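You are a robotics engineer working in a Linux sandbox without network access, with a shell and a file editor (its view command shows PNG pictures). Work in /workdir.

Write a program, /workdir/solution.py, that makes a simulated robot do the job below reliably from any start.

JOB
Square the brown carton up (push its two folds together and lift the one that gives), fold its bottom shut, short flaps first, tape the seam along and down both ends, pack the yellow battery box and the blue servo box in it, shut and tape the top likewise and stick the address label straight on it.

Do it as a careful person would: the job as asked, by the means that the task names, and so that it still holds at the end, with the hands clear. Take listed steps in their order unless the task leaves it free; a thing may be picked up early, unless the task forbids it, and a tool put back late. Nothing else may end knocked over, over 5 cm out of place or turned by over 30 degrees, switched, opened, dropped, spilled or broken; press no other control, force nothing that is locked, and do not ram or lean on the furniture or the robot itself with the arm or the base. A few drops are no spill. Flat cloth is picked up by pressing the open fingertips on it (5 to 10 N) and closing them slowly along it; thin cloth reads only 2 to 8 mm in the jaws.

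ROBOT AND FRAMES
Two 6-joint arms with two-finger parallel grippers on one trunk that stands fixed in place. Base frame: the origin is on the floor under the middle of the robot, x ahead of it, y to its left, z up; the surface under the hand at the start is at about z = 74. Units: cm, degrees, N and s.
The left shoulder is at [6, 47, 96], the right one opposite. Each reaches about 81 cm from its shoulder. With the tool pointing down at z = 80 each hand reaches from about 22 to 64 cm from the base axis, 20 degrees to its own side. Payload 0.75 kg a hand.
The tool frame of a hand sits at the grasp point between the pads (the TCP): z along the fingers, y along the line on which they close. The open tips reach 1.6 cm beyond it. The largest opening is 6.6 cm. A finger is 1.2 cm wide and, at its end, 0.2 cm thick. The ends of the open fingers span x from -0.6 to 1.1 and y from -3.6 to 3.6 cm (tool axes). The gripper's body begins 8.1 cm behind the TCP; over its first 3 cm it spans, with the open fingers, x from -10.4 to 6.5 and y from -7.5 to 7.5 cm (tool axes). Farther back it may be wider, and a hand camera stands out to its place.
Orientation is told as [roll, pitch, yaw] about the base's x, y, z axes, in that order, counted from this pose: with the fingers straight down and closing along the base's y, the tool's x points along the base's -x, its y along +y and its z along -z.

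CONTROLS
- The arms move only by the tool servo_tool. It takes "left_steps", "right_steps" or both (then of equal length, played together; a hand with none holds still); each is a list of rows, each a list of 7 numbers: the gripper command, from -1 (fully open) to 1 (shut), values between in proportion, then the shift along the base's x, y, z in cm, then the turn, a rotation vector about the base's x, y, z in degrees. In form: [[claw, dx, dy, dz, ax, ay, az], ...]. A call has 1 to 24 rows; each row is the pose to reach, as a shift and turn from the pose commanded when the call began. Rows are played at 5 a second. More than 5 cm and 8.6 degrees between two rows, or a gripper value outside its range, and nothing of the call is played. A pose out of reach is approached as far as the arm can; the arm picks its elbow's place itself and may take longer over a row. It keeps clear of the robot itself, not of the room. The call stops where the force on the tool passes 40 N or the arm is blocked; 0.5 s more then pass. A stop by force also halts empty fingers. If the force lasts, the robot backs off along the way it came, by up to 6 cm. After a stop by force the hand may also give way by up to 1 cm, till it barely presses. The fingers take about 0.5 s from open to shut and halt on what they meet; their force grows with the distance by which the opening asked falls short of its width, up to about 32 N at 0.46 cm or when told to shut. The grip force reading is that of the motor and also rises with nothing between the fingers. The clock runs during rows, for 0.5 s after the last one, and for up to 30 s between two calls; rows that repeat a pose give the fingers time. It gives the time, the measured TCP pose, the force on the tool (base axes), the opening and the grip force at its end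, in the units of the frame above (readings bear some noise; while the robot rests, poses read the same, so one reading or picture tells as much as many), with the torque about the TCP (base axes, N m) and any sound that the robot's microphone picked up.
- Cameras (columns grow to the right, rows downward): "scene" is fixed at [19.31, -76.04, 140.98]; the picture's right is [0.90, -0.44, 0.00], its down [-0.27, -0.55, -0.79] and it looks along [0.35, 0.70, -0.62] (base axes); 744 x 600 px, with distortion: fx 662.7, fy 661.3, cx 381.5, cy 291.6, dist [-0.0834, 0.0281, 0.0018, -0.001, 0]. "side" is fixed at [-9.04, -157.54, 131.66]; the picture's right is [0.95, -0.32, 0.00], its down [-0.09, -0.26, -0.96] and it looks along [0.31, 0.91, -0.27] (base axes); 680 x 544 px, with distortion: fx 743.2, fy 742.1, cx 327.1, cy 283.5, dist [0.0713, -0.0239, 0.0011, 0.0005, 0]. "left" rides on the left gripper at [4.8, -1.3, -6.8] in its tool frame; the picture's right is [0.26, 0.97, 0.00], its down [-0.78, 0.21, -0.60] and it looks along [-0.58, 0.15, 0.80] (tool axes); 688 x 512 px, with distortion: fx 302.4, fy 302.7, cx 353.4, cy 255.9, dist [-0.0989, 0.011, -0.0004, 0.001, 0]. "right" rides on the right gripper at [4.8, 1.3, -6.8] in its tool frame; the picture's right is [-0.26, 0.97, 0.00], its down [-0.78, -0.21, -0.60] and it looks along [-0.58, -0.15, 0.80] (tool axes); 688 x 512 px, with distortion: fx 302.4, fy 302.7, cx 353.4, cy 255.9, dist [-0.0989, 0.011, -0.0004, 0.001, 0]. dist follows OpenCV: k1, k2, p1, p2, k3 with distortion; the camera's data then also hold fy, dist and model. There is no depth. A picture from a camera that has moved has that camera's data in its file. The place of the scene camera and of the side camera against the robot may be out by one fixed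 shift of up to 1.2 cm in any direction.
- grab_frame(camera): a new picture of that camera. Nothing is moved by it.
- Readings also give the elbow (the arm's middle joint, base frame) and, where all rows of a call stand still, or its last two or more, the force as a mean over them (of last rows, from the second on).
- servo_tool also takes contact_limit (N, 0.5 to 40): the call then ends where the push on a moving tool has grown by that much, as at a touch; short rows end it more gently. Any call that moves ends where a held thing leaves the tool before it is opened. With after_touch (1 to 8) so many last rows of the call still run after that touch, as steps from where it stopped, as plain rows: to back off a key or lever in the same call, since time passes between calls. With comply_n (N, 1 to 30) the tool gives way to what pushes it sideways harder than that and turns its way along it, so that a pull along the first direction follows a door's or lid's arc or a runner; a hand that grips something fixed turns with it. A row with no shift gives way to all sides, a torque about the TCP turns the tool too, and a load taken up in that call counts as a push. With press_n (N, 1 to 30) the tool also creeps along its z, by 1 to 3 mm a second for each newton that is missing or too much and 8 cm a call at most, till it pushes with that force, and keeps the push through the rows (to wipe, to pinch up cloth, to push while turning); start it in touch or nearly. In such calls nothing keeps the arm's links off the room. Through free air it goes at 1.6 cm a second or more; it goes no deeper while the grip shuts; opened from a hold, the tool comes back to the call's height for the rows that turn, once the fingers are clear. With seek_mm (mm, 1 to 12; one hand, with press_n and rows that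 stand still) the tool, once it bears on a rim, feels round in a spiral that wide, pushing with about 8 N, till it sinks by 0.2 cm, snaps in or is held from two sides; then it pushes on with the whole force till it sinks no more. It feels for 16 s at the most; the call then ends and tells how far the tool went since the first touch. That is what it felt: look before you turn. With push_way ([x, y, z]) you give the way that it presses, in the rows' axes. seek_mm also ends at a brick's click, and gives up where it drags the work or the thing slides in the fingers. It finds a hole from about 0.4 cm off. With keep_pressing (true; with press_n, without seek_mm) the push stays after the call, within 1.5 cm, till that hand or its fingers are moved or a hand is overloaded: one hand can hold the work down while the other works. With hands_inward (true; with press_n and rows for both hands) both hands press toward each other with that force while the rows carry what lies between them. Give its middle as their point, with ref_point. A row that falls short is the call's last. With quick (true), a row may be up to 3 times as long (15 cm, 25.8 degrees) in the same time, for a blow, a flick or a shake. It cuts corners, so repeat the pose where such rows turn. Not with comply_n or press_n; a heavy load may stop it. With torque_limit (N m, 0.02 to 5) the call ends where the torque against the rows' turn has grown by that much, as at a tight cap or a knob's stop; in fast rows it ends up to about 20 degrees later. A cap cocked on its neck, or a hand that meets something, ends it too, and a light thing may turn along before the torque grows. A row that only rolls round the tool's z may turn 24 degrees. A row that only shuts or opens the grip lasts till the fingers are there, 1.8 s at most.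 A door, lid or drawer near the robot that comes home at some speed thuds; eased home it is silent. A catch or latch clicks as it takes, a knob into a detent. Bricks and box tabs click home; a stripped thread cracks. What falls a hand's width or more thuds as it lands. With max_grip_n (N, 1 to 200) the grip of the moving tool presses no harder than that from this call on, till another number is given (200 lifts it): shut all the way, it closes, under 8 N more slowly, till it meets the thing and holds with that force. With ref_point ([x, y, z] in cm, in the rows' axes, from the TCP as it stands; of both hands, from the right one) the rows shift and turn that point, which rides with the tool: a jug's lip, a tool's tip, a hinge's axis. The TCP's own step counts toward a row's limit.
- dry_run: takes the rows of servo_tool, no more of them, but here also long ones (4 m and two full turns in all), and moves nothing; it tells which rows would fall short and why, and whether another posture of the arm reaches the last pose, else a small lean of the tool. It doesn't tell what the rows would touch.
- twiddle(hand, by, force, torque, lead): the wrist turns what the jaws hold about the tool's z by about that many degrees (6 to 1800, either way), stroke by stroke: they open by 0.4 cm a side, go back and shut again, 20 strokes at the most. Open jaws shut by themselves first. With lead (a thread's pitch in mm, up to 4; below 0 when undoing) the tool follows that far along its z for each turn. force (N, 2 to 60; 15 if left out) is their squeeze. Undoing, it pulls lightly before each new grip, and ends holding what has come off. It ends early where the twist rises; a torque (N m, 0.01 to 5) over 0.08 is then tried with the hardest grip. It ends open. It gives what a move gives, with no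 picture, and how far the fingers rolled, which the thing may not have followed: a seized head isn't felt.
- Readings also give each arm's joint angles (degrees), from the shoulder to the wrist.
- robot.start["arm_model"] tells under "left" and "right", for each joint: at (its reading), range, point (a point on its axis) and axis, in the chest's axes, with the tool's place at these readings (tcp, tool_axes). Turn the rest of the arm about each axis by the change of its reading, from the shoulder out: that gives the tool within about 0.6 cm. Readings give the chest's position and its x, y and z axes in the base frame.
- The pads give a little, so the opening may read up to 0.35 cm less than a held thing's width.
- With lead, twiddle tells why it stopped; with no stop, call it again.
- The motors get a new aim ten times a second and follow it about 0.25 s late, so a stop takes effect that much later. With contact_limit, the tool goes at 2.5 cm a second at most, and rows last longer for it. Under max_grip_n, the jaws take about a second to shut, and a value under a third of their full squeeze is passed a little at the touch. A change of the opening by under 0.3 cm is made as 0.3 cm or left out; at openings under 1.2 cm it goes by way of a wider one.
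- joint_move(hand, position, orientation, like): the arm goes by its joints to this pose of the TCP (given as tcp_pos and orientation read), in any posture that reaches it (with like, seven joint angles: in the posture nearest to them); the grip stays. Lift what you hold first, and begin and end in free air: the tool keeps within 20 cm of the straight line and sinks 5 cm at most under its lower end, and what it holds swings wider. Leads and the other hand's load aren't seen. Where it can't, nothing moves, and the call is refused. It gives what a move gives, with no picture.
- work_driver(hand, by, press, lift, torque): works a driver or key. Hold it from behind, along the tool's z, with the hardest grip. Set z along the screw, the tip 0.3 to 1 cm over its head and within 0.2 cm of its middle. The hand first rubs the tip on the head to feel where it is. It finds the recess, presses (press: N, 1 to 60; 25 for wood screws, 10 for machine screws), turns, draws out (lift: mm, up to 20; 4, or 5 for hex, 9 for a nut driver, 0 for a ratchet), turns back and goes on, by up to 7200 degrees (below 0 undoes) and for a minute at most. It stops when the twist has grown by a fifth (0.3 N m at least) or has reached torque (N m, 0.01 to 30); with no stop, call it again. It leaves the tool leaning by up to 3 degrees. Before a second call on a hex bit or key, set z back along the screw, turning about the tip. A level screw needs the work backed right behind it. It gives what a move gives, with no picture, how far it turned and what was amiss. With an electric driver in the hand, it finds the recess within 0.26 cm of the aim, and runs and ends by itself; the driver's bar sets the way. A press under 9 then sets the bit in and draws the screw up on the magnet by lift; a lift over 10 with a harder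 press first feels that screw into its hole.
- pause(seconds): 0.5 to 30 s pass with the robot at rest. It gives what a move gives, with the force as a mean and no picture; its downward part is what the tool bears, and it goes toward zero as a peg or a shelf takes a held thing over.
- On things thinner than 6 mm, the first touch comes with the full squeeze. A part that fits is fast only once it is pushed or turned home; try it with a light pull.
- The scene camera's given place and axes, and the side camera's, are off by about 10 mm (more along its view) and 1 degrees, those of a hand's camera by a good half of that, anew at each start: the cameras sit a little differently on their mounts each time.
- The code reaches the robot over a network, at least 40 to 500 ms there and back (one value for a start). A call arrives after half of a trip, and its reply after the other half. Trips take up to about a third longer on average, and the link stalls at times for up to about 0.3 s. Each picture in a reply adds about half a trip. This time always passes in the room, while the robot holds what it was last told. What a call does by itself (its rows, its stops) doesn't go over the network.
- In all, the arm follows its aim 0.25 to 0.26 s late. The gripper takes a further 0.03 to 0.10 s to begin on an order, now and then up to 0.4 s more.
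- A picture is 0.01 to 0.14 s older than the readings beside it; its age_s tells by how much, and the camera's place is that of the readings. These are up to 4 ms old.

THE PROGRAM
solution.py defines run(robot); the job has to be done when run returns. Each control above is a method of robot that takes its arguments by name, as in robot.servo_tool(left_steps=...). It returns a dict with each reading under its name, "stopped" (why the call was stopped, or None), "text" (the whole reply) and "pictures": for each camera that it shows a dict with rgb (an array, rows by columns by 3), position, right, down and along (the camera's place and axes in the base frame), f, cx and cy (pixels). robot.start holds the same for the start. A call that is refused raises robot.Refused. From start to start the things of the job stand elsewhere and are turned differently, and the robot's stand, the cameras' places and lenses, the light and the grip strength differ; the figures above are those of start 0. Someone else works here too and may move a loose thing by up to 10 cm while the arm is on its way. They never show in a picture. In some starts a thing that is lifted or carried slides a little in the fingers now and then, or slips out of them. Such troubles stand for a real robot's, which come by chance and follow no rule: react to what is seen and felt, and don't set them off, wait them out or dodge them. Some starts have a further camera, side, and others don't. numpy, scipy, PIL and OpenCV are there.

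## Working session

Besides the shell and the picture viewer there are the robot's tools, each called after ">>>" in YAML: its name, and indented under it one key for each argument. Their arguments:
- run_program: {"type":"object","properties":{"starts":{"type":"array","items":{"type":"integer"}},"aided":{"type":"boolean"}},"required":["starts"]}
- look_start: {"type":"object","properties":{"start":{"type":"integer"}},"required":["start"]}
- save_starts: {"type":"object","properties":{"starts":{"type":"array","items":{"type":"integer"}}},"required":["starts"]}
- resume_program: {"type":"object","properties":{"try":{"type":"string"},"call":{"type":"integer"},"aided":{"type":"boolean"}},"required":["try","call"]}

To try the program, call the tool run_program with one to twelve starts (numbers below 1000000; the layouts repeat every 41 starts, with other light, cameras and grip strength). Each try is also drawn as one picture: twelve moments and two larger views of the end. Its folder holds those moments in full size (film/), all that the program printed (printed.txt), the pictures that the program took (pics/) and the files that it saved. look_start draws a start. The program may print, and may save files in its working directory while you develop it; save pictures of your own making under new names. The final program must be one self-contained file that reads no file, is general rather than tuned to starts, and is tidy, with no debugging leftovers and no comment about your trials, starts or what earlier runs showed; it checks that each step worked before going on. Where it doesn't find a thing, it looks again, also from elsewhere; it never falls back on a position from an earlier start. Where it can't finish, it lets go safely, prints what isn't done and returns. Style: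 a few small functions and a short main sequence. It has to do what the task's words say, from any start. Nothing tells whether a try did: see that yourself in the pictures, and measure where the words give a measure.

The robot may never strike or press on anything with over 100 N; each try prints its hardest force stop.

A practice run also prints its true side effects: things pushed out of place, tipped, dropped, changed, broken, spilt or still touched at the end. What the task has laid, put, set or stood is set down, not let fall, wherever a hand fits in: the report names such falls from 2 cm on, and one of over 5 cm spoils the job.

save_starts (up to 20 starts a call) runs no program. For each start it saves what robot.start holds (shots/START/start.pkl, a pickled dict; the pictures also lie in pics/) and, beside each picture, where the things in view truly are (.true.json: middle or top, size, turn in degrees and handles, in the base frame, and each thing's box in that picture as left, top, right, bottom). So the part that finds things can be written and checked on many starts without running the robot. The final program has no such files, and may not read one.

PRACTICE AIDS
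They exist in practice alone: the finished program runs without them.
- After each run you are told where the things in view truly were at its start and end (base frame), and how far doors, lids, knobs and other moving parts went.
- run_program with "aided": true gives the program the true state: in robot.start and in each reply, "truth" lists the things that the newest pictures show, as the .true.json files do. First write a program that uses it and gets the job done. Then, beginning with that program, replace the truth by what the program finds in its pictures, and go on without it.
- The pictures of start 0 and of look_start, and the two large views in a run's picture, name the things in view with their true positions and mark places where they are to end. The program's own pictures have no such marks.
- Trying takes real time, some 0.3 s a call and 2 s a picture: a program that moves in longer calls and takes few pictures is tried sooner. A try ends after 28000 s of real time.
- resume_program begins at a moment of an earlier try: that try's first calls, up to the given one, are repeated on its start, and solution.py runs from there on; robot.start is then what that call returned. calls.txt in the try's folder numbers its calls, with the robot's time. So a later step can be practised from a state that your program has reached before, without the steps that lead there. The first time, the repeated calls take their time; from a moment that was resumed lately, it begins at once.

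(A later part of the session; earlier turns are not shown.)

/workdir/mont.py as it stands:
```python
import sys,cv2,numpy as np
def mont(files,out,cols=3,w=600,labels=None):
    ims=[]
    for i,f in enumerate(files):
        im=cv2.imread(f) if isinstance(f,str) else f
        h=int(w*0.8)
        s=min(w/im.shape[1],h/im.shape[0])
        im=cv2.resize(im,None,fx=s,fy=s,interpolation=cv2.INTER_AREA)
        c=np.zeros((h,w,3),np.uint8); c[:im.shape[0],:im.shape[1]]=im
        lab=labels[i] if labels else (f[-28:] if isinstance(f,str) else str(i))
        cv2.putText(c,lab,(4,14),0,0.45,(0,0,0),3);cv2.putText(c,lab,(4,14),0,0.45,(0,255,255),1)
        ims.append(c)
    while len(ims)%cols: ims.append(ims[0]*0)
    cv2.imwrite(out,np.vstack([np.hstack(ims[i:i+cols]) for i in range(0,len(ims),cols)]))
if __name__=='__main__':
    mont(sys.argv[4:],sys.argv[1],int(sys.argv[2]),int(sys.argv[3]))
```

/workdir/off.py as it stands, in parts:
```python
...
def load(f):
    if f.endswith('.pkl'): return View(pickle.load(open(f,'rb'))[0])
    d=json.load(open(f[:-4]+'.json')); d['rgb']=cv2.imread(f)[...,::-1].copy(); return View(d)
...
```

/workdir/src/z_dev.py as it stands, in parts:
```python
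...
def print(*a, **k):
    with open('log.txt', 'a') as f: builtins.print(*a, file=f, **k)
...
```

View /workdir/v/a.png

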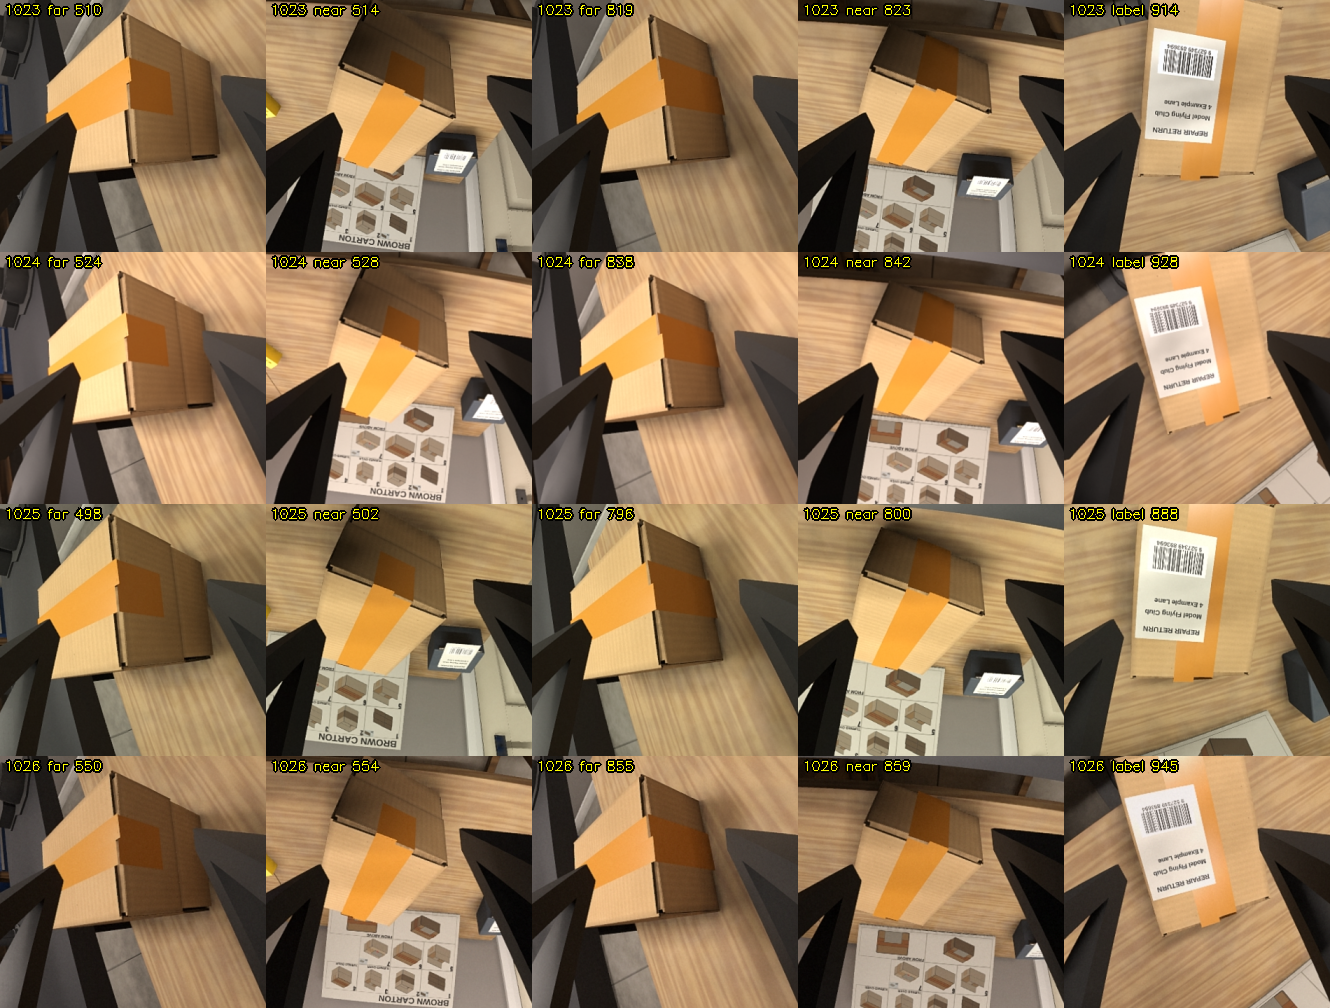

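View /workdir/v/b.png

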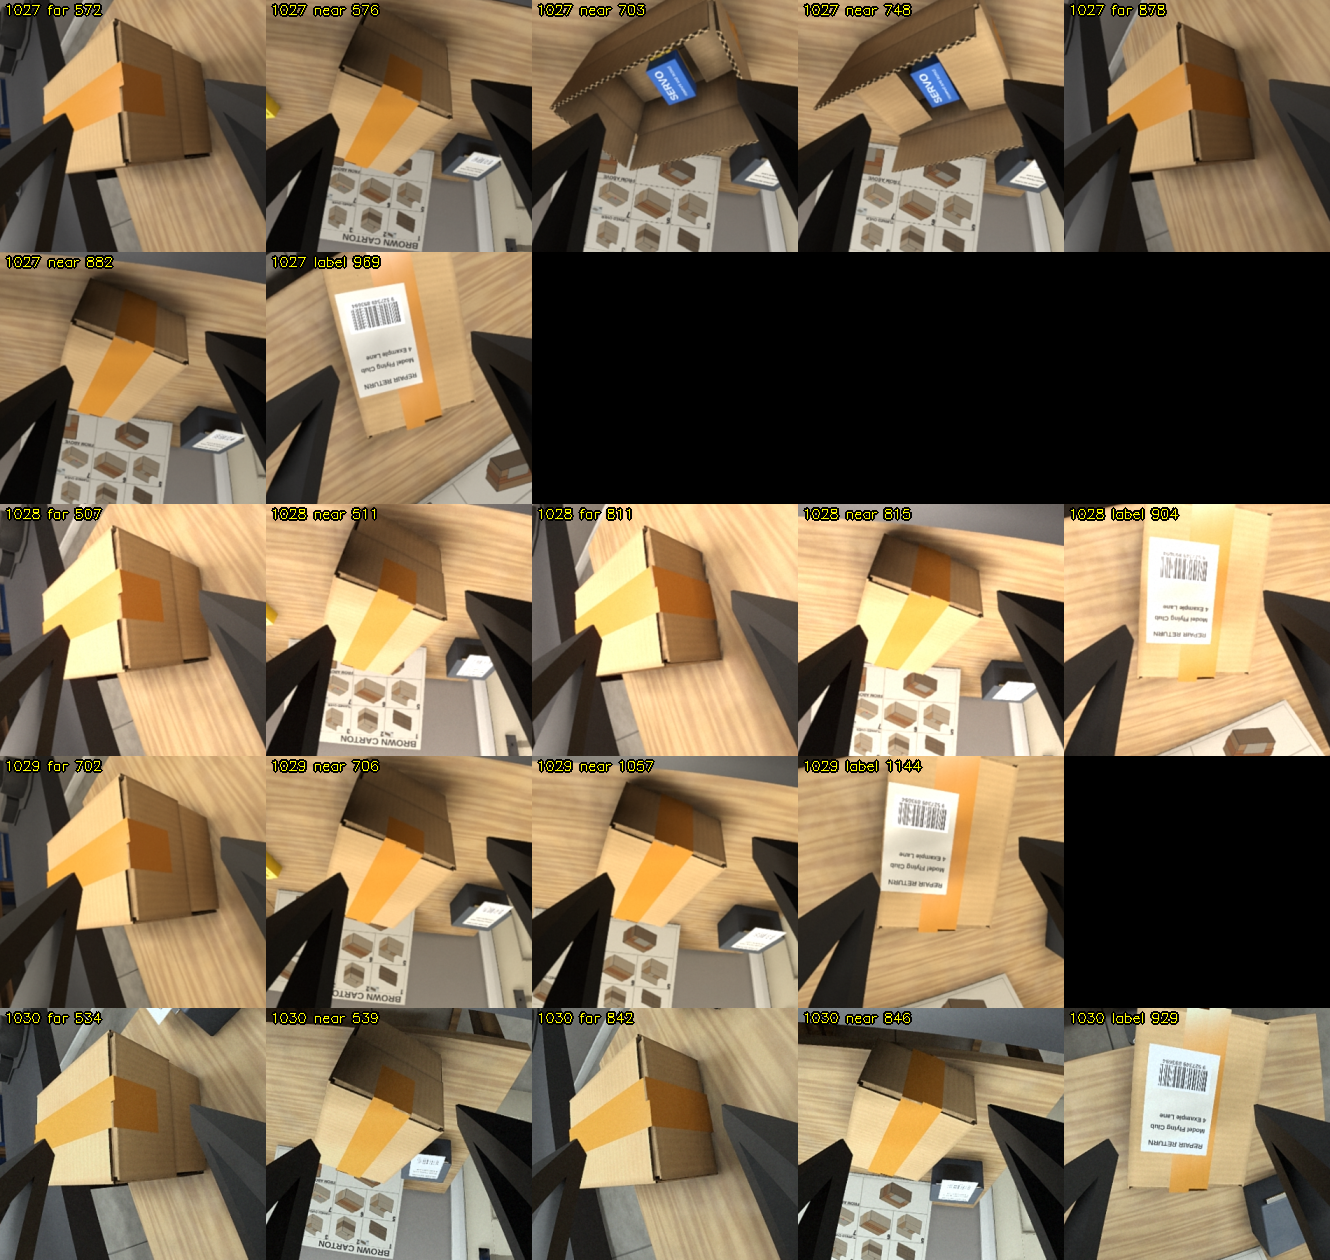

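```bash
cd /workdir && ls runs/143_start1029/pics | awk -F_ '$1>1040 && $1<1060' | grep png | tr '\n' ' '; echo; cat chk.py | head -30; head -3 runs/143_start1027/calls.txt; grep -v "servo_tool$\|grab_frame$\|pause$" runs/143_start1027/calls.txt | head; ls runs/143_start1027/film | head -20
```

```text
1044_right.png 1048_right.png 1053_right.png 1057_right.png 
"""chk.py run out start...: one row per try: far/near views of each taping and the last label view, cropped"""
import sys, cv2, numpy as np
from legs import picks
run, out = int(sys.argv[1]), sys.argv[2]; rows = []
for s in sys.argv[3:]:
    P = [(tag, f) for (e, tag), f in picks(f'/workdir/runs/{run:03}_start{s}') if e < 1.6 and int(f.split('/')[-1].split('_')[0]) > 300]
    P = [p for p in P if p[0] != 'label'] + [p for p in P if p[0] == 'label'][-1:]
    ims = []
    for tag, f in P:
        im = cv2.imread(f)[60:420, 160:540]; im = cv2.resize(im, (266, 252), interpolation=cv2.INTER_AREA)
        t = f'{s} {tag} {f.split("/")[-1].split("_")[0]}'
        cv2.putText(im, t, (4, 14), 0, 0.45, (0, 0, 0), 3); cv2.putText(im, t, (4, 14), 0, 0.45, (0, 255, 255), 1); ims.append(im)
    for i in range(0, len(ims), 5):
        r = ims[i:i + 5]; rows.append(np.hstack(r + [r[0] * 0] * (5 - len(r))))
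cv2.imwrite(out, np.vstack(rows))
1 0.8 s servo_tool
2 1.7 s servo_tool
3 7.2 s servo_tool
221 551.1 s joint_move
277 639.5 s joint_move
00_0s.png
01_54s.png
02_109s.png
03_213s.png
04_345s.png
05_542s.png
06_750s.png
07_977s.png
08_1204s.png
09_1490s.png
10_1832s.png
11_2246s.png
```

```bash
cd /workdir && python3 mont.py v/a.png 4 400 runs/143_start1029/pics/1053_right.png runs/143_start1029/film/0[2-8]*.png runs/143_start1027/film/0[2-5]*.png; ls runs/143_start1027/pics | grep png | awk -F_ '$1>60 && $1<260' | tr '\n' ' '
```

```text
063_right.png 068_right.png 073_right.png 077_right.png 082_right.png 091_right.png 095_right.png 107_right.png 112_left.png 122_right.png 139_left.png 151_right.png 172_left.png 175_left.png 198_right.png 203_right.png 223_right.png 227_right.png 238_right.png 242_right.png 254_right.png 259_right.png 
```

View /workdir/v/a.png

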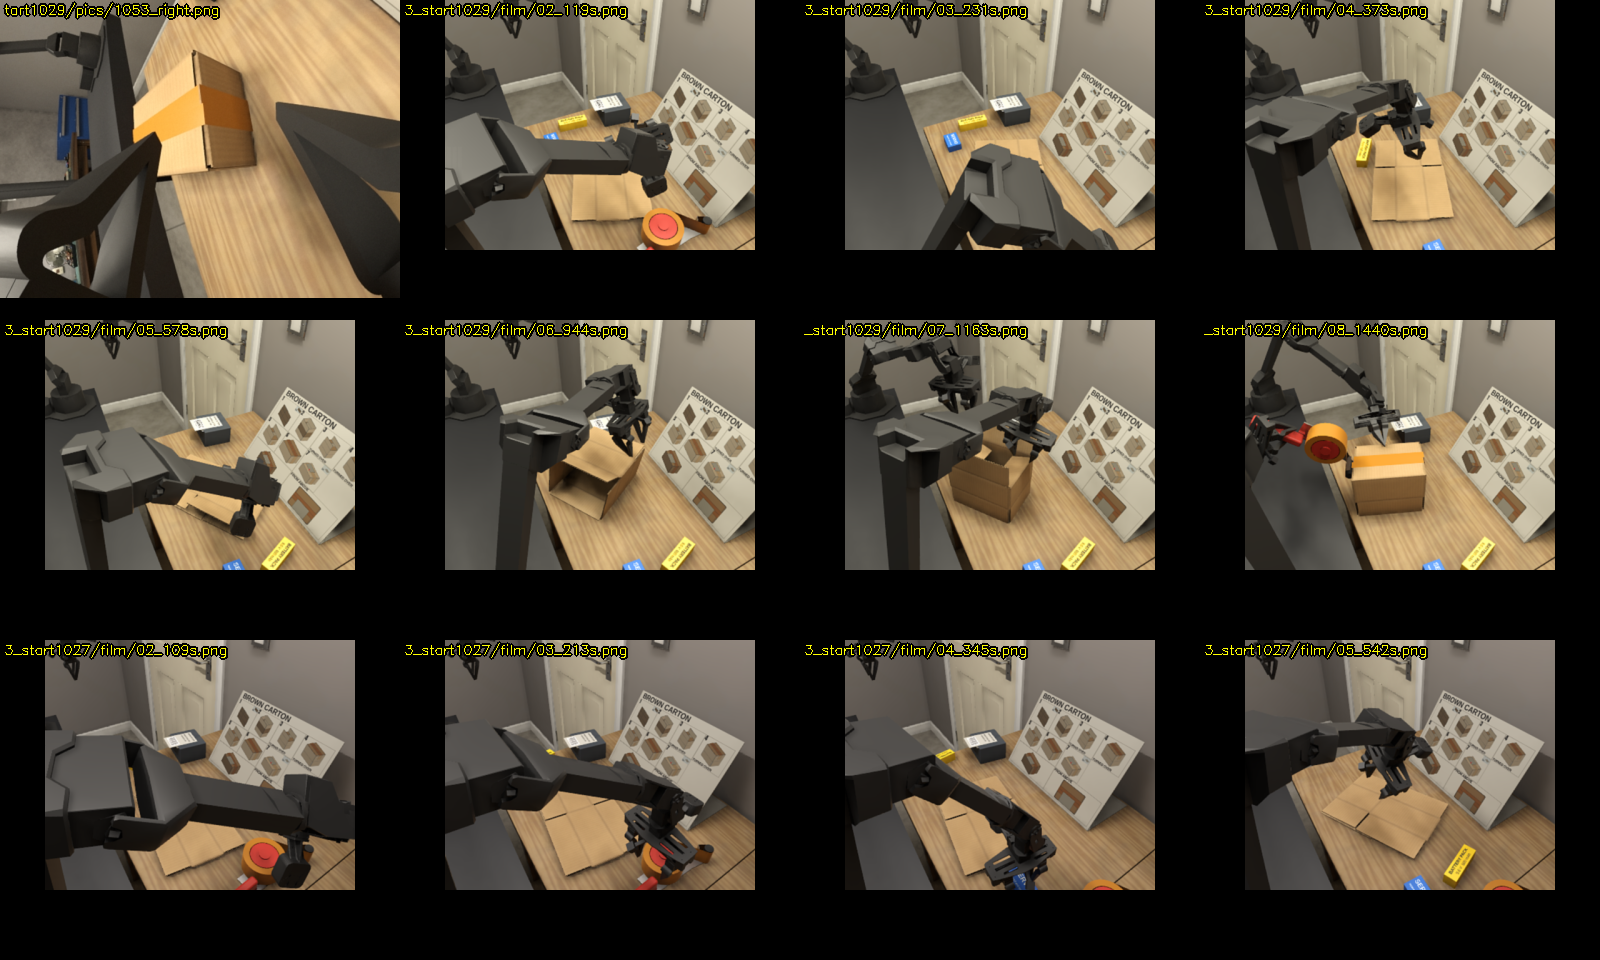

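```bash
cd /workdir && cat > seq.py <<'E'
"""seq.py run start: where the hand cameras were for each picture"""
import sys, json, glob
d = f'runs/{sys.argv[1]}_start{sys.argv[2]}/pics/'
out = []
for f in sorted(glob.glob(d + '*.json'), key=lambda f: int(f.split('/')[-1].split('_')[0])):
    j = json.load(open(f)); n = f.split('/')[-1][:-5]
    p = j.get('position') or j.get('pos')
    if p and n.endswith(('left', 'right')): out.append(f"{n.split('_')[0]}{n.split('_')[1][0]}({p[0]:.0f},{p[1]:.0f},{p[2]:.0f})")
print(' '.join(out[int(sys.argv[3]):int(sys.argv[4])]))
E
python3 seq.py 143 1027 12 200; echo; python3 seq.py 143 1028 12 40
```

```text
068r(39,-17,104) 073r(50,-21,110) 077r(45,-16,107) 082r(29,-45,110) 091r(45,-43,108) 095r(36,-44,95) 107r(45,-57,108) 112l(29,11,104) 122r(25,3,89) 139l(29,11,104) 151r(26,-3,91) 172l(41,18,103) 175l(36,16,92) 198r(34,-0,102) 203r(29,-1,92) 223r(34,-31,100) 227r(26,-14,100) 238r(46,-30,100) 242r(29,-21,101) 254r(46,-30,100) 259r(29,-21,101) 275r(28,-24,89) 327r(46,-32,101) 331r(29,-21,102) 356r(49,-35,102) 360r(25,-18,110) 365r(49,-34,103) 369r(25,-17,110) 385r(32,-28,116) 389r(19,-11,112) 393r(33,-27,114) 397r(19,-10,112) 435r(33,-26,115) 440r(18,-9,113) 444r(34,-27,114) 448r(18,-10,113) 458r(44,-27,115) 463r(21,-20,114) 492r(43,-27,114) 496r(20,-20,113) 500r(46,-57,109) 504r(45,-61,94) 516r(45,-21,117) 564r(44,-27,114) 568r(21,-20,114) 572r(57,-27,103) 576r(10,-7,108) 580r(44,-26,115) 585r(21,-20,114) 610r(49,-27,108) 615r(25,-28,107) 627r(34,-29,107) 631r(19,-10,106) 635r(34,-29,107) 639r(20,-10,106) 644r(48,-43,103) 649r(40,-44,88) 655r(40,-39,102) 657r(32,-13,103) 664r(38,-12,106) 668r(33,-27,108) 672r(19,-10,107) 676r(35,-42,104) 681r(33,-52,87) 687r(43,-45,102) 689r(32,-13,102) 696r(37,-11,106) 699r(34,-27,108) 703r(19,-10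,106) 744r(33,-27,108) 748r(19,-10,106) 753r(33,-27,108) 757r(19,-9,106) 767r(45,-27,108) 771r(21,-20,107) 799r(43,-27,107) 803r(21,-20,107) 807r(45,-58,108) 809r(46,-62,94) 822r(45,-22,110) 869r(44,-28,107) 873r(21,-21,107) 878r(57,-28,96) 882r(10,-8,101) 886r(44,-28,108) 890r(21,-21,107) 893r(35,-18,107) 901l(57,15,102) 915r(44,-28,107) 919r(21,-21,107) 930r(52,-23,112) 934r(43,-31,110) 952r(35,-17,108) 969r(35,-17,108) 972r(45,-58,108) 975r(36,-58,95) 986r(46,-44,109)

068r(39,-17,104) 073r(50,-21,111) 077r(45,-16,107) 082r(28,-45,110) 091r(43,-42,109) 095r(33,-42,95) 106r(45,-58,109) 111l(30,15,103) 121r(20,8,86) 141l(41,16,103) 150r(37,0,83) 171r(41,-31,100) 174r(28,-17,100) 188r(45,-30,99) 192r(29,-23,100) 207r(26,-23,88) 262r(45,-30,100) 267r(28,-22,101) 293r(50,-34,102) 297r(26,-19,110) 301r(50,-34,102) 306r(26,-19,110) 321r(33,-29,115) 325r(18,-9,114) 329r(33,-27,114) 333r(18,-8,114) 366r(33,-27,113) 370r(19,-10,113)
```

```bash
cd /workdir; cmp solution.py final/solution_v3.py && echo same
```

```text
same
```

>>> run_program:
  starts: [1031,1032,1033,1034,1035,1036,1037,1038]

```text
start 1031: the program ran to its end; ended at 2346 s after 997 calls; force stops 0; side effects: none; picture: runs/144_start1031/film.png
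truly, at the start (base frame, cm): brown carton middle [46.0, -5.1, 74.2], turned -105.0 degrees; yellow battery box middle [43.5, 16.2, 75.7], turned -68.0 degrees; brown carton inside top [42.2, -4.1, 81.3], turned -105.0 degrees; blue servo box middle [33.5, 17.5, 75.4], turned 0.0 degrees; address label middle [53.2, 17.7, 81.5], turned -88.0 degrees; brown carton back bottom flap middle [34.5, -16.5, 75.1], turned to 0.0 degrees (shut 90.0, open 0.0); brown carton right bottom flap middle [34.0, -19.5, 74.4], turned to -0.0 degrees (shut 90.0, open 0.0); brown carton front bottom flap middle [38.2, -3.0, 74.2], turned to 0.0 degrees (shut 90.0, open 0.0); brown carton left bottom flap middle [39.3, -0.2, 74.8], turned to 0.0 degrees (shut 90.0, open 0.0); brown carton back wall middle [42.3, -18.6, 75.1], turned to 178.0 degrees (shut 90.0, open 0.0); brown carton right wall middle [41.5, -21.6, 74.4], turned to 2.0 degrees (shut 90.0, open 0.0); brown carton left wall middle [46.8, -2.2, 74.8], turned to 2.0 degrees (shut 90.0, open 0.0); label feeder middle [55.8, 17.8, 77.7], turned -88.0 degrees; brown carton back top flap middle [50.2, -20.8, 75.1], turned to 0.0 degrees (shut 90.0, open 0.0); brown carton right top flap middle [49.0, -23.6, 74.4], turned to -0.0 degrees (shut 90.0, open 0.0); brown carton front top flap middle [53.8, -7.3, 74.2], turned to 0.0 degrees (shut 90.0, open 0.0)
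truly, at the end (base frame, cm): brown carton middle [34.3, -18.8, 78.7], turned 159.0 degrees; yellow battery box middle [36.7, -11.6, 76.1], turned -111.0 degrees; brown carton inside top [36.8, -12.1, 74.8], turned 159.0 degrees; blue servo box middle [37.1, -10.4, 79.2], turned -110.0 degrees; address label middle [35.5, -14.8, 83.5], turned -111.0 degrees; red tape gun middle [47.7, -38.0, 76.9], turned 5.0 degrees
truly, parts that move: brown carton back bottom flap turns from 90 (shut) to 0 (open) degrees: 0 at the start, -51.7 to 90.6 on the way, 90 at the end; brown carton right bottom flap turns from 90 (shut) to 0 (open) degrees: -0 at the start, -0.4 to 170.8 on the way, 90.6 at the end; brown carton front bottom flap turns from 90 (shut) to 0 (open) degrees: 0 at the start, -1.5 to 91 on the way, 90 at the end; brown carton left bottom flap turns from 90 (shut) to 0 (open) degrees: 0 at the start, 0 to 171.3 on the way, 95.9 at the end; brown carton back wall turns from 90 (shut) to 0 (open) degrees: 178 at the start, 45 to 178 on the way, 91.7 at the end; brown carton right wall turns from 90 (shut) to 0 (open) degrees: 2 at the start, 2 to 135 on the way, 88.3 at the end; brown carton left wall turns from 90 (shut) to 0 (open) degrees: 2 at the start, 2 to 135 on the way, 88.3 at the end; brown carton back top flap turns from 90 (shut) to 0 (open) degrees: 0 at the start, 0 to 90.6 on the way, 90.4 at the end
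the tape does not run along the seam and down both ends

start 1032: the program ran to its end; ended at 2214 s after 903 calls; force stops 0; side effects: none; picture: runs/144_start1032/film.png
truly, at the start (base frame, cm): brown carton middle [37.3, -9.8, 74.2], turned -95.0 degrees; yellow battery box middle [46.1, 11.9, 75.7], turned -40.0 degrees; brown carton inside top [33.3, -9.5, 81.3], turned -95.0 degrees; blue servo box middle [33.7, 9.5, 75.4], turned 92.0 degrees; address label middle [57.6, 6.7, 81.5], turned -86.0 degrees; brown carton front bottom flap middle [29.2, -9.2, 74.2], turned to 0.0 degrees (shut 90.0, open 0.0); brown carton left bottom flap middle [29.8, -6.2, 74.8], turned to 0.0 degrees (shut 90.0, open 0.0); brown carton left wall middle [37.5, -6.8, 74.8], turned to 2.0 degrees (shut 90.0, open 0.0); brown carton back bottom flap middle [28.0, -23.1, 75.1], turned to 0.0 degrees (shut 90.0, open 0.0); brown carton back wall middle [36.1, -23.8, 75.1], turned to 178.0 degrees (shut 90.0, open 0.0); brown carton right bottom flap middle [28.2, -26.1, 74.4], turned to -0.0 degrees (shut 90.0, open 0.0); brown carton right wall middle [35.9, -26.8, 74.4], turned to 2.0 degrees (shut 90.0, open 0.0); brown carton left top flap middle [45.3, -7.5, 74.8], turned to 0.0 degrees (shut 90.0, open 0.0); brown carton front top flap middle [45.4, -10.5, 74.2], turned to 0.0 degrees (shut 90.0, open 0.0); brown carton back top flap middle [44.2, -24.4, 75.1], turned to 0.0 degrees (shut 90.0, open 0.0); brown carton right top flap middle [43.6, -27.4, 74.4], turned to -0.0 degrees (shut 90.0, open 0.0)
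truly, at the end (base frame, cm): brown carton middle [33.9, -18.9, 78.7], turned 160.0 degrees; yellow battery box middle [35.8, -11.6, 76.1], turned -109.0 degrees; brown carton inside top [36.3, -12.1, 74.8], turned 160.0 degrees; blue servo box middle [36.3, -10.3, 79.2], turned 70.0 degrees; address label middle [35.1, -15.1, 83.5], turned -110.0 degrees; red tape gun middle [45.2, -46.5, 76.9], turned 11.0 degrees
truly, parts that move: brown carton front bottom flap turns from 90 (shut) to 0 (open) degrees: 0 at the start, -2.4 to 90.9 on the way, 90 at the end; brown carton left bottom flap turns from 90 (shut) to 0 (open) degrees: 0 at the start, 0 to 172 on the way, 93.9 at the end; brown carton left wall turns from 90 (shut) to 0 (open) degrees: 2 at the start, 2 to 135 on the way, 87.9 at the end; brown carton back bottom flap turns from 90 (shut) to 0 (open) degrees: 0 at the start, -49.8 to 90.7 on the way, 90 at the end; brown carton back wall turns from 90 (shut) to 0 (open) degrees: 178 at the start, 45 to 178 on the way, 92.1 at the end; brown carton right bottom flap turns from 90 (shut) to 0 (open) degrees: -0 at the start, -0.8 to 169.5 on the way, 95.1 at the end; brown carton right wall turns from 90 (shut) to 0 (open) degrees: 2 at the start, 2 to 135 on the way, 87.9 at the end; brown carton left top flap turns from 90 (shut) to 0 (open) degrees: 0 at the start, -0.1 to 172 on the way, 97.4 at the end

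start 1033: the program ran to its end; ended at 2457 s after 869 calls; force stops 0; side effects: none; picture: runs/144_start1033/film.png
truly, at the start (base frame, cm): brown carton middle [50.7, -6.1, 74.2], turned -93.0 degrees; yellow battery box middle [32.0, 3.1, 75.7], turned -143.0 degrees; brown carton inside top [46.7, -5.8, 81.3], turned -93.0 degrees; blue servo box middle [34.0, 15.7, 75.4], turned -101.0 degrees; address label middle [55.9, 13.9, 81.5], turned -93.0 degrees; brown carton back bottom flap middle [41.7, -19.5, 75.1], turned to 0.0 degrees (shut 90.0, open 0.0); brown carton right bottom flap middle [41.9, -22.6, 74.4], turned to -0.0 degrees (shut 90.0, open 0.0); brown carton back wall middle [49.8, -20.0, 75.1], turned to 178.0 degrees (shut 90.0, open 0.0); brown carton front bottom flap middle [42.5, -5.6, 74.2], turned to 0.0 degrees (shut 90.0, open 0.0); brown carton right wall middle [49.6, -23.0, 74.4], turned to 2.0 degrees (shut 90.0, open 0.0); brown carton left bottom flap middle [43.1, -2.6, 74.8], turned to 0.0 degrees (shut 90.0, open 0.0); brown carton left wall middle [50.8, -3.0, 74.8], turned to 2.0 degrees (shut 90.0, open 0.0); brown carton back top flap middle [57.9, -20.5, 75.1], turned to 0.0 degrees (shut 90.0, open 0.0); brown carton right top flap middle [57.4, -23.5, 74.4], turned to -0.0 degrees (shut 90.0, open 0.0); brown carton front top flap middle [58.8, -6.5, 74.2], turned to 0.0 degrees (shut 90.0, open 0.0); brown carton left top flap middle [58.6, -3.5, 74.8], turned to 0.0 degrees (shut 90.0, open 0.0)
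truly, at the end (base frame, cm): brown carton middle [34.1, -18.8, 78.7], turned 159.0 degrees; yellow battery box middle [36.1, -11.5, 76.1], turned -111.0 degrees; brown carton inside top [36.6, -12.1, 74.8], turned 159.0 degrees; blue servo box middle [36.9, -10.1, 79.2], turned -111.0 degrees; address label middle [35.1, -14.7, 83.5], turned -111.0 degrees; red tape gun middle [40.7, -44.1, 76.9], turned 1.0 degrees
truly, parts that move: brown carton back bottom flap turns from 90 (shut) to 0 (open) degrees: 0 at the start, -52.7 to 90.5 on the way, 90 at the end; brown carton right bottom flap turns from 90 (shut) to 0 (open) degrees: -0 at the start, -1.3 to 170 on the way, 91.9 at the end; brown carton back wall turns from 90 (shut) to 0 (open) degrees: 178 at the start, 45 to 178 on the way, 92.7 at the end; brown carton front bottom flap turns from 90 (shut) to 0 (open) degrees: 0 at the start, -1.8 to 90.7 on the way, 90 at the end; brown carton right wall turns from 90 (shut) to 0 (open) degrees: 2 at the start, 2 to 135 on the way, 87.3 at the end; brown carton left bottom flap turns from 90 (shut) to 0 (open) degrees: 0 at the start, 0 to 172 on the way, 92.8 at the end; brown carton left wall turns from 90 (shut) to 0 (open) degrees: 2 at the start, 2 to 135 on the way, 87.3 at the end; brown carton back top flap turns from 90 (shut) to 0 (open) degrees: 0 at the start, -0.8 to 90.6 on the way, 90.4 at the end

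start 1034: the program ran to its end; ended at 2435 s after 1013 calls; force stops 0; side effects: none; picture: runs/144_start1034/film.png
truly, at the start (base frame, cm): yellow battery box middle [41.2, 6.6, 75.7], turned -98.0 degrees; brown carton inside top [42.7, -11.6, 81.3], turned -117.0 degrees; blue servo box middle [33.1, 8.1, 75.4], turned 82.0 degrees; address label middle [56.3, 8.3, 81.5], turned -94.0 degrees; brown carton back bottom flap middle [32.7, -22.2, 75.1], turned to 0.0 degrees (shut 90.0, open 0.0); brown carton left bottom flap middle [40.7, -7.2, 74.8], turned to 0.0 degrees (shut 90.0, open 0.0); brown carton right bottom flap middle [31.6, -25.1, 74.4], turned to -0.0 degrees (shut 90.0, open 0.0); brown carton back wall middle [39.9, -25.9, 75.1], turned to 178.0 degrees (shut 90.0, open 0.0); brown carton front bottom flap middle [39.0, -9.7, 74.2], turned to 0.0 degrees (shut 90.0, open 0.0); label feeder middle [58.9, 8.2, 77.7], turned -94.0 degrees; brown carton right wall middle [38.5, -28.6, 74.4], turned to 2.0 degrees (shut 90.0, open 0.0); brown carton left wall middle [47.6, -10.7, 74.8], turned to 2.0 degrees (shut 90.0, open 0.0); brown carton back top flap middle [47.2, -29.6, 75.1], turned to 0.0 degrees (shut 90.0, open 0.0); brown carton right top flap middle [45.5, -32.1, 74.4], turned to -0.0 degrees (shut 90.0, open 0.0); brown carton front top flap middle [53.5, -17.1, 74.2], turned to 0.0 degrees (shut 90.0, open 0.0); brown carton left top flap middle [54.5, -14.2, 74.8], turned to 0.0 degrees (shut 90.0, open 0.0)
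truly, at the end (base frame, cm): brown carton middle [34.3, -19.0, 78.7], turned 161.0 degrees; yellow battery box middle [36.2, -11.6, 76.1], turned -109.0 degrees; brown carton inside top [36.7, -12.3, 74.8], turned 161.0 degrees; blue servo box middle [36.9, -10.4, 79.2], turned 71.0 degrees; address label middle [35.4, -15.0, 83.5], turned -109.0 degrees; red tape gun middle [45.8, -45.7, 76.9], turned -4.0 degrees
truly, parts that move: brown carton back bottom flap turns from 90 (shut) to 0 (open) degrees: 0 at the start, -48.1 to 90.7 on the way, 90 at the end; brown carton left bottom flap turns from 90 (shut) to 0 (open) degrees: 0 at the start, 0 to 168.9 on the way, 94.8 at the end; brown carton right bottom flap turns from 90 (shut) to 0 (open) degrees: -0 at the start, -0.9 to 169.5 on the way, 93.5 at the end; brown carton back wall turns from 90 (shut) to 0 (open) degrees: 178 at the start, 45 to 178 on the way, 92.8 at the end; brown carton front bottom flap turns from 90 (shut) to 0 (open) degrees: 0 at the start, -1.7 to 90.7 on the way, 90 at the end; brown carton right wall turns from 90 (shut) to 0 (open) degrees: 2 at the start, 2 to 135 on the way, 87.2 at the end; brown carton left wall turns from 90 (shut) to 0 (open) degrees: 2 at the start, 2 to 135 on the way, 87.2 at the end; brown carton back top flap turns from 90 (shut) to 0 (open) degrees: 0 at the start, -1.4 to 90.4 on the way, 90.2 at the end
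the tape does not run along the seam and down both ends

start 1035: the program ran to its end; ended at 2112 s after 891 calls; force stops 0; side effects: none; picture: runs/144_start1035/film.png
truly, at the start (base frame, cm): brown carton middle [43.1, -15.2, 74.2], turned -101.0 degrees; yellow battery box middle [39.0, 7.5, 75.7], turned -87.0 degrees; brown carton inside top [39.2, -14.4, 81.3], turned -101.0 degrees; blue servo box middle [30.0, 1.9, 75.4], turned 33.0 degrees; address label middle [53.0, 8.0, 81.5], turned -90.0 degrees; brown carton back wall middle [40.5, -28.9, 75.1], turned to 178.0 degrees (shut 90.0, open 0.0); brown carton back top flap middle [48.5, -30.4, 75.1], turned to 0.0 degrees (shut 90.0, open 0.0); brown carton right wall middle [39.9, -31.9, 74.4], turned to 2.0 degrees (shut 90.0, open 0.0); brown carton back bottom flap middle [32.5, -27.4, 75.1], turned to 0.0 degrees (shut 90.0, open 0.0); brown carton right top flap middle [47.5, -33.3, 74.4], turned to -0.0 degrees (shut 90.0, open 0.0); brown carton right bottom flap middle [32.3, -30.4, 74.4], turned to -0.0 degrees (shut 90.0, open 0.0); brown carton left wall middle [43.6, -12.2, 74.8], turned to 2.0 degrees (shut 90.0, open 0.0); brown carton front top flap middle [51.1, -16.7, 74.2], turned to 0.0 degrees (shut 90.0, open 0.0); brown carton front bottom flap middle [35.1, -13.7, 74.2], turned to 0.0 degrees (shut 90.0, open 0.0); brown carton left top flap middle [51.2, -13.6, 74.8], turned to 0.0 degrees (shut 90.0, open 0.0); brown carton left bottom flap middle [36.0, -10.8, 74.8], turned to 0.0 degrees (shut 90.0, open 0.0)
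truly, at the end (base frame, cm): brown carton middle [34.1, -19.2, 78.7], turned 160.0 degrees; yellow battery box middle [36.2, -11.6, 76.1], turned -110.0 degrees; brown carton inside top [36.5, -12.4, 74.8], turned 160.0 degrees; blue servo box middle [36.5, -10.5, 79.2], turned 70.0 degrees; address label middle [35.3, -14.7, 83.5], turned -110.0 degrees; red tape gun middle [42.3, -49.3, 76.9], turned 1.0 degrees
truly, parts that move: brown carton back wall turns from 90 (shut) to 0 (open) degrees: 178 at the start, 45 to 178 on the way, 92.4 at the end; brown carton back top flap turns from 90 (shut) to 0 (open) degrees: 0 at the start, 0 to 90.5 on the way, 90.3 at the end; brown carton right wall turns from 90 (shut) to 0 (open) degrees: 2 at the start, 2 to 135 on the way, 87.6 at the end; brown carton back bottom flap turns from 90 (shut) to 0 (open) degrees: 0 at the start, -49.8 to 90.5 on the way, 90 at the end; brown carton right top flap turns from 90 (shut) to 0 (open) degrees: -0 at the start, -0 to 166.8 on the way, 94.2 at the end; brown carton right bottom flap turns from 90 (shut) to 0 (open) degrees: -0 at the start, -0.6 to 170.2 on the way, 93.3 at the end; brown carton left wall turns from 90 (shut) to 0 (open) degrees: 2 at the start, 2 to 135 on the way, 87.6 at the end; brown carton front top flap turns from 90 (shut) to 0 (open) degrees: 0 at the start, -1.6 to 90.6 on the way, 90.5 at the end

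start 1036: the program ran to its end; ended at 2360 s after 1010 calls; force stops 0; side effects: none; picture: runs/144_start1036/film.png
truly, at the start (base frame, cm): brown carton middle [37.4, -12.0, 74.2], turned -93.0 degrees; yellow battery box middle [48.5, 8.2, 75.7], turned -40.0 degrees; brown carton inside top [33.4, -11.8, 81.3], turned -93.0 degrees; blue servo box middle [35.8, 4.8, 75.4], turned 81.0 degrees; address label middle [63.4, 8.4, 81.5], turned -90.0 degrees; brown carton back wall middle [36.6, -26.0, 75.1], turned to 178.0 degrees (shut 90.0, open 0.0); brown carton left wall middle [37.6, -9.0, 74.8], turned to 2.0 degrees (shut 90.0, open 0.0); brown carton back top flap middle [44.8, -26.5, 75.1], turned to 0.0 degrees (shut 90.0, open 0.0); brown carton front top flap middle [45.5, -12.5, 74.2], turned to 0.0 degrees (shut 90.0, open 0.0); brown carton left top flap middle [45.3, -9.5, 74.8], turned to 0.0 degrees (shut 90.0, open 0.0); brown carton back bottom flap middle [28.5, -25.6, 75.1], turned to 0.0 degrees (shut 90.0, open 0.0); brown carton front bottom flap middle [29.3, -11.6, 74.2], turned to 0.0 degrees (shut 90.0, open 0.0); brown carton left bottom flap middle [29.8, -8.6, 74.8], turned to 0.0 degrees (shut 90.0, open 0.0); brown carton right wall middle [36.5, -29.0, 74.4], turned to 2.0 degrees (shut 90.0, open 0.0); brown carton right top flap middle [44.2, -29.4, 74.4], turned to -0.0 degrees (shut 90.0, open 0.0); brown carton right bottom flap middle [28.8, -28.6, 74.4], turned to -0.0 degrees (shut 90.0, open 0.0)
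truly, at the end (base frame, cm): brown carton middle [33.7, -18.9, 78.7], turned 160.0 degrees; yellow battery box middle [36.0, -11.5, 76.1], turned -108.0 degrees; brown carton inside top [36.1, -12.2, 74.8], turned 160.0 degrees; blue servo box middle [36.1, -10.4, 79.2], turned 71.0 degrees; address label middle [34.6, -14.9, 83.5], turned -110.0 degrees; red tape gun middle [45.5, -44.6, 76.9], turned 9.0 degrees
truly, parts that move: brown carton back wall turns from 90 (shut) to 0 (open) degrees: 178 at the start, 45 to 178 on the way, 92.7 at the end; brown carton left wall turns from 90 (shut) to 0 (open) degrees: 2 at the start, 2 to 135 on the way, 87.3 at the end; brown carton back top flap turns from 90 (shut) to 0 (open) degrees: 0 at the start, 0 to 90.5 on the way, 90.2 at the end; brown carton front top flap turns from 90 (shut) to 0 (open) degrees: 0 at the start, -2.4 to 90.6 on the way, 90.3 at the end; brown carton left top flap turns from 90 (shut) to 0 (open) degrees: 0 at the start, -0.5 to 169.3 on the way, 95.6 at the end; brown carton back bottom flap turns from 90 (shut) to 0 (open) degrees: 0 at the start, -51.5 to 90.5 on the way, 90 at the end; brown carton front bottom flap turns from 90 (shut) to 0 (open) degrees: 0 at the start, 0 to 90.8 on the way, 90 at the end; brown carton left bottom flap turns from 90 (shut) to 0 (open) degrees: 0 at the start, 0 to 168 on the way, 94 at the end
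the tape does not run along the seam and down both ends

start 1037: the program ran to its end; ended at 2281 s after 952 calls; force stops 0; side effects: none; picture: runs/144_start1037/film.png
truly, at the start (base frame, cm): brown carton middle [39.8, -10.0, 74.2], turned -77.0 degrees; yellow battery box middle [43.2, 8.4, 75.7], turned 25.0 degrees; brown carton inside top [36.0, -10.9, 81.3], turned -77.0 degrees; blue servo box middle [31.4, 6.8, 75.4], turned 131.0 degrees; address label middle [54.6, 12.9, 81.5], turned -86.0 degrees; brown carton back wall middle [43.0, -23.6, 75.1], turned to 178.0 degrees (shut 90.0, open 0.0); brown carton back bottom flap middle [35.1, -25.4, 75.1], turned to 0.0 degrees (shut 90.0, open 0.0); brown carton left wall middle [39.1, -7.0, 74.8], turned to 2.0 degrees (shut 90.0, open 0.0); brown carton front bottom flap middle [31.9, -11.8, 74.2], turned to 0.0 degrees (shut 90.0, open 0.0); brown carton left bottom flap middle [31.6, -8.8, 74.8], turned to 0.0 degrees (shut 90.0, open 0.0); brown carton right wall middle [43.7, -26.5, 74.4], turned to 2.0 degrees (shut 90.0, open 0.0); brown carton back top flap middle [50.9, -21.7, 75.1], turned to 0.0 degrees (shut 90.0, open 0.0); brown carton right bottom flap middle [36.1, -28.3, 74.4], turned to -0.0 degrees (shut 90.0, open 0.0); brown carton front top flap middle [47.7, -8.1, 74.2], turned to 0.0 degrees (shut 90.0, open 0.0); brown carton left top flap middle [46.7, -5.3, 74.8], turned to 0.0 degrees (shut 90.0, open 0.0); brown carton right top flap middle [51.2, -24.8, 74.4], turned to -0.0 degrees (shut 90.0, open 0.0)
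truly, at the end (base frame, cm): brown carton middle [38.2, -18.1, 78.7], turned 155.0 degrees; yellow battery box middle [41.2, -10.9, 76.1], turned -117.0 degrees; brown carton inside top [41.2, -11.6, 74.8], turned 155.0 degrees; blue servo box middle [41.6, -9.9, 79.2], turned 64.0 degrees; address label middle [39.3, -14.3, 83.5], turned -116.0 degrees; red tape gun middle [42.9, -42.7, 76.9], turned -2.0 degrees
truly, parts that move: brown carton back wall turns from 90 (shut) to 0 (open) degrees: 178 at the start, 45 to 178 on the way, 92.8 at the end; brown carton back bottom flap turns from 90 (shut) to 0 (open) degrees: 0 at the start, -50.5 to 90.6 on the way, 90 at the end; brown carton left wall turns from 90 (shut) to 0 (open) degrees: 2 at the start, 2 to 135 on the way, 87.2 at the end; brown carton front bottom flap turns from 90 (shut) to 0 (open) degrees: 0 at the start, -1.8 to 90.7 on the way, 90 at the end; brown carton left bottom flap turns from 90 (shut) to 0 (open) degrees: 0 at the start, 0 to 171.3 on the way, 93.8 at the end; brown carton right wall turns from 90 (shut) to 0 (open) degrees: 2 at the start, 2 to 135 on the way, 87.2 at the end; brown carton back top flap turns from 90 (shut) to 0 (open) degrees: 0 at the start, -1.9 to 90.5 on the way, 90.4 at the end; brown carton right bottom flap turns from 90 (shut) to 0 (open) degrees: -0 at the start, -0.4 to 168.6 on the way, 90.3 at the end
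the label is not in the fingers

start 1038: the program ran to its end; ended at 2150 s after 900 calls; force stops 0; side effects: none; picture: runs/144_start1038/film.png
truly, at the start (base frame, cm): brown carton middle [37.1, 2.3, 74.2], turned -90.0 degrees; yellow battery box middle [39.3, 23.7, 75.7], turned -106.0 degrees; brown carton inside top [33.2, 2.3, 81.3], turned -90.0 degrees; blue servo box middle [30.3, 22.2, 75.4], turned 24.0 degrees; address label middle [51.9, 19.0, 81.5], turned -102.0 degrees; brown carton back wall middle [37.2, -11.7, 75.1], turned to 178.0 degrees (shut 90.0, open 0.0); brown carton back bottom flap middle [29.0, -11.7, 75.1], turned to 0.0 degrees (shut 90.0, open 0.0); brown carton right wall middle [37.2, -14.7, 74.4], turned to 2.0 degrees (shut 90.0, open 0.0); brown carton back top flap middle [45.3, -11.7, 75.1], turned to 0.0 degrees (shut 90.0, open 0.0); brown carton left wall middle [37.1, 5.3, 74.8], turned to 2.0 degrees (shut 90.0, open 0.0); brown carton right bottom flap middle [29.4, -14.7, 74.4], turned to -0.0 degrees (shut 90.0, open 0.0); brown carton front bottom flap middle [29.0, 2.3, 74.2], turned to 0.0 degrees (shut 90.0, open 0.0); brown carton left bottom flap middle [29.4, 5.3, 74.8], turned to 0.0 degrees (shut 90.0, open 0.0); brown carton right top flap middle [44.9, -14.7, 74.4], turned to -0.0 degrees (shut 90.0, open 0.0); brown carton front top flap middle [45.3, 2.3, 74.2], turned to 0.0 degrees (shut 90.0, open 0.0); brown carton left top flap middle [44.9, 5.3, 74.8], turned to 0.0 degrees (shut 90.0, open 0.0)
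truly, at the end (base frame, cm): brown carton middle [35.0, -18.8, 78.7], turned 160.0 degrees; yellow battery box middle [37.1, -11.6, 76.1], turned -110.0 degrees; brown carton inside top [37.5, -12.1, 74.8], turned 160.0 degrees; blue servo box middle [37.9, -10.5, 79.2], turned -111.0 degrees; address label middle [36.0, -14.7, 83.5], turned -112.0 degrees; red tape gun middle [42.9, -32.9, 76.9], turned -1.0 degrees; label feeder middle [54.4, 18.5, 77.7], turned -102.0 degrees
truly, parts that move: brown carton back wall turns from 90 (shut) to 0 (open) degrees: 178 at the start, 45 to 178 on the way, 92.8 at the end; brown carton back bottom flap turns from 90 (shut) to 0 (open) degrees: 0 at the start, -48.6 to 90.7 on the way, 90 at the end; brown carton right wall turns from 90 (shut) to 0 (open) degrees: 2 at the start, 2 to 135 on the way, 87.2 at the end; brown carton back top flap turns from 90 (shut) to 0 (open) degrees: 0 at the start, -2.2 to 90.6 on the way, 90.4 at the end; brown carton left wall turns from 90 (shut) to 0 (open) degrees: 2 at the start, 2 to 135 on the way, 87.2 at the end; brown carton right bottom flap turns from 90 (shut) to 0 (open) degrees: -0 at the start, -0.7 to 171.2 on the way, 95.9 at the end; brown carton front bottom flap turns from 90 (shut) to 0 (open) degrees: 0 at the start, 0 to 90.8 on the way, 90 at the end; brown carton left bottom flap turns from 90 (shut) to 0 (open) degrees: 0 at the start, 0 to 171.4 on the way, 91.2 at the end
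```

```bash
cd /workdir; python3 chk.py 144 v/a.png 1031 1034 1036 && python3 chk.py 144 v/b.png 1032 1033 1035 1037 1038
```

```text
(no output)
```

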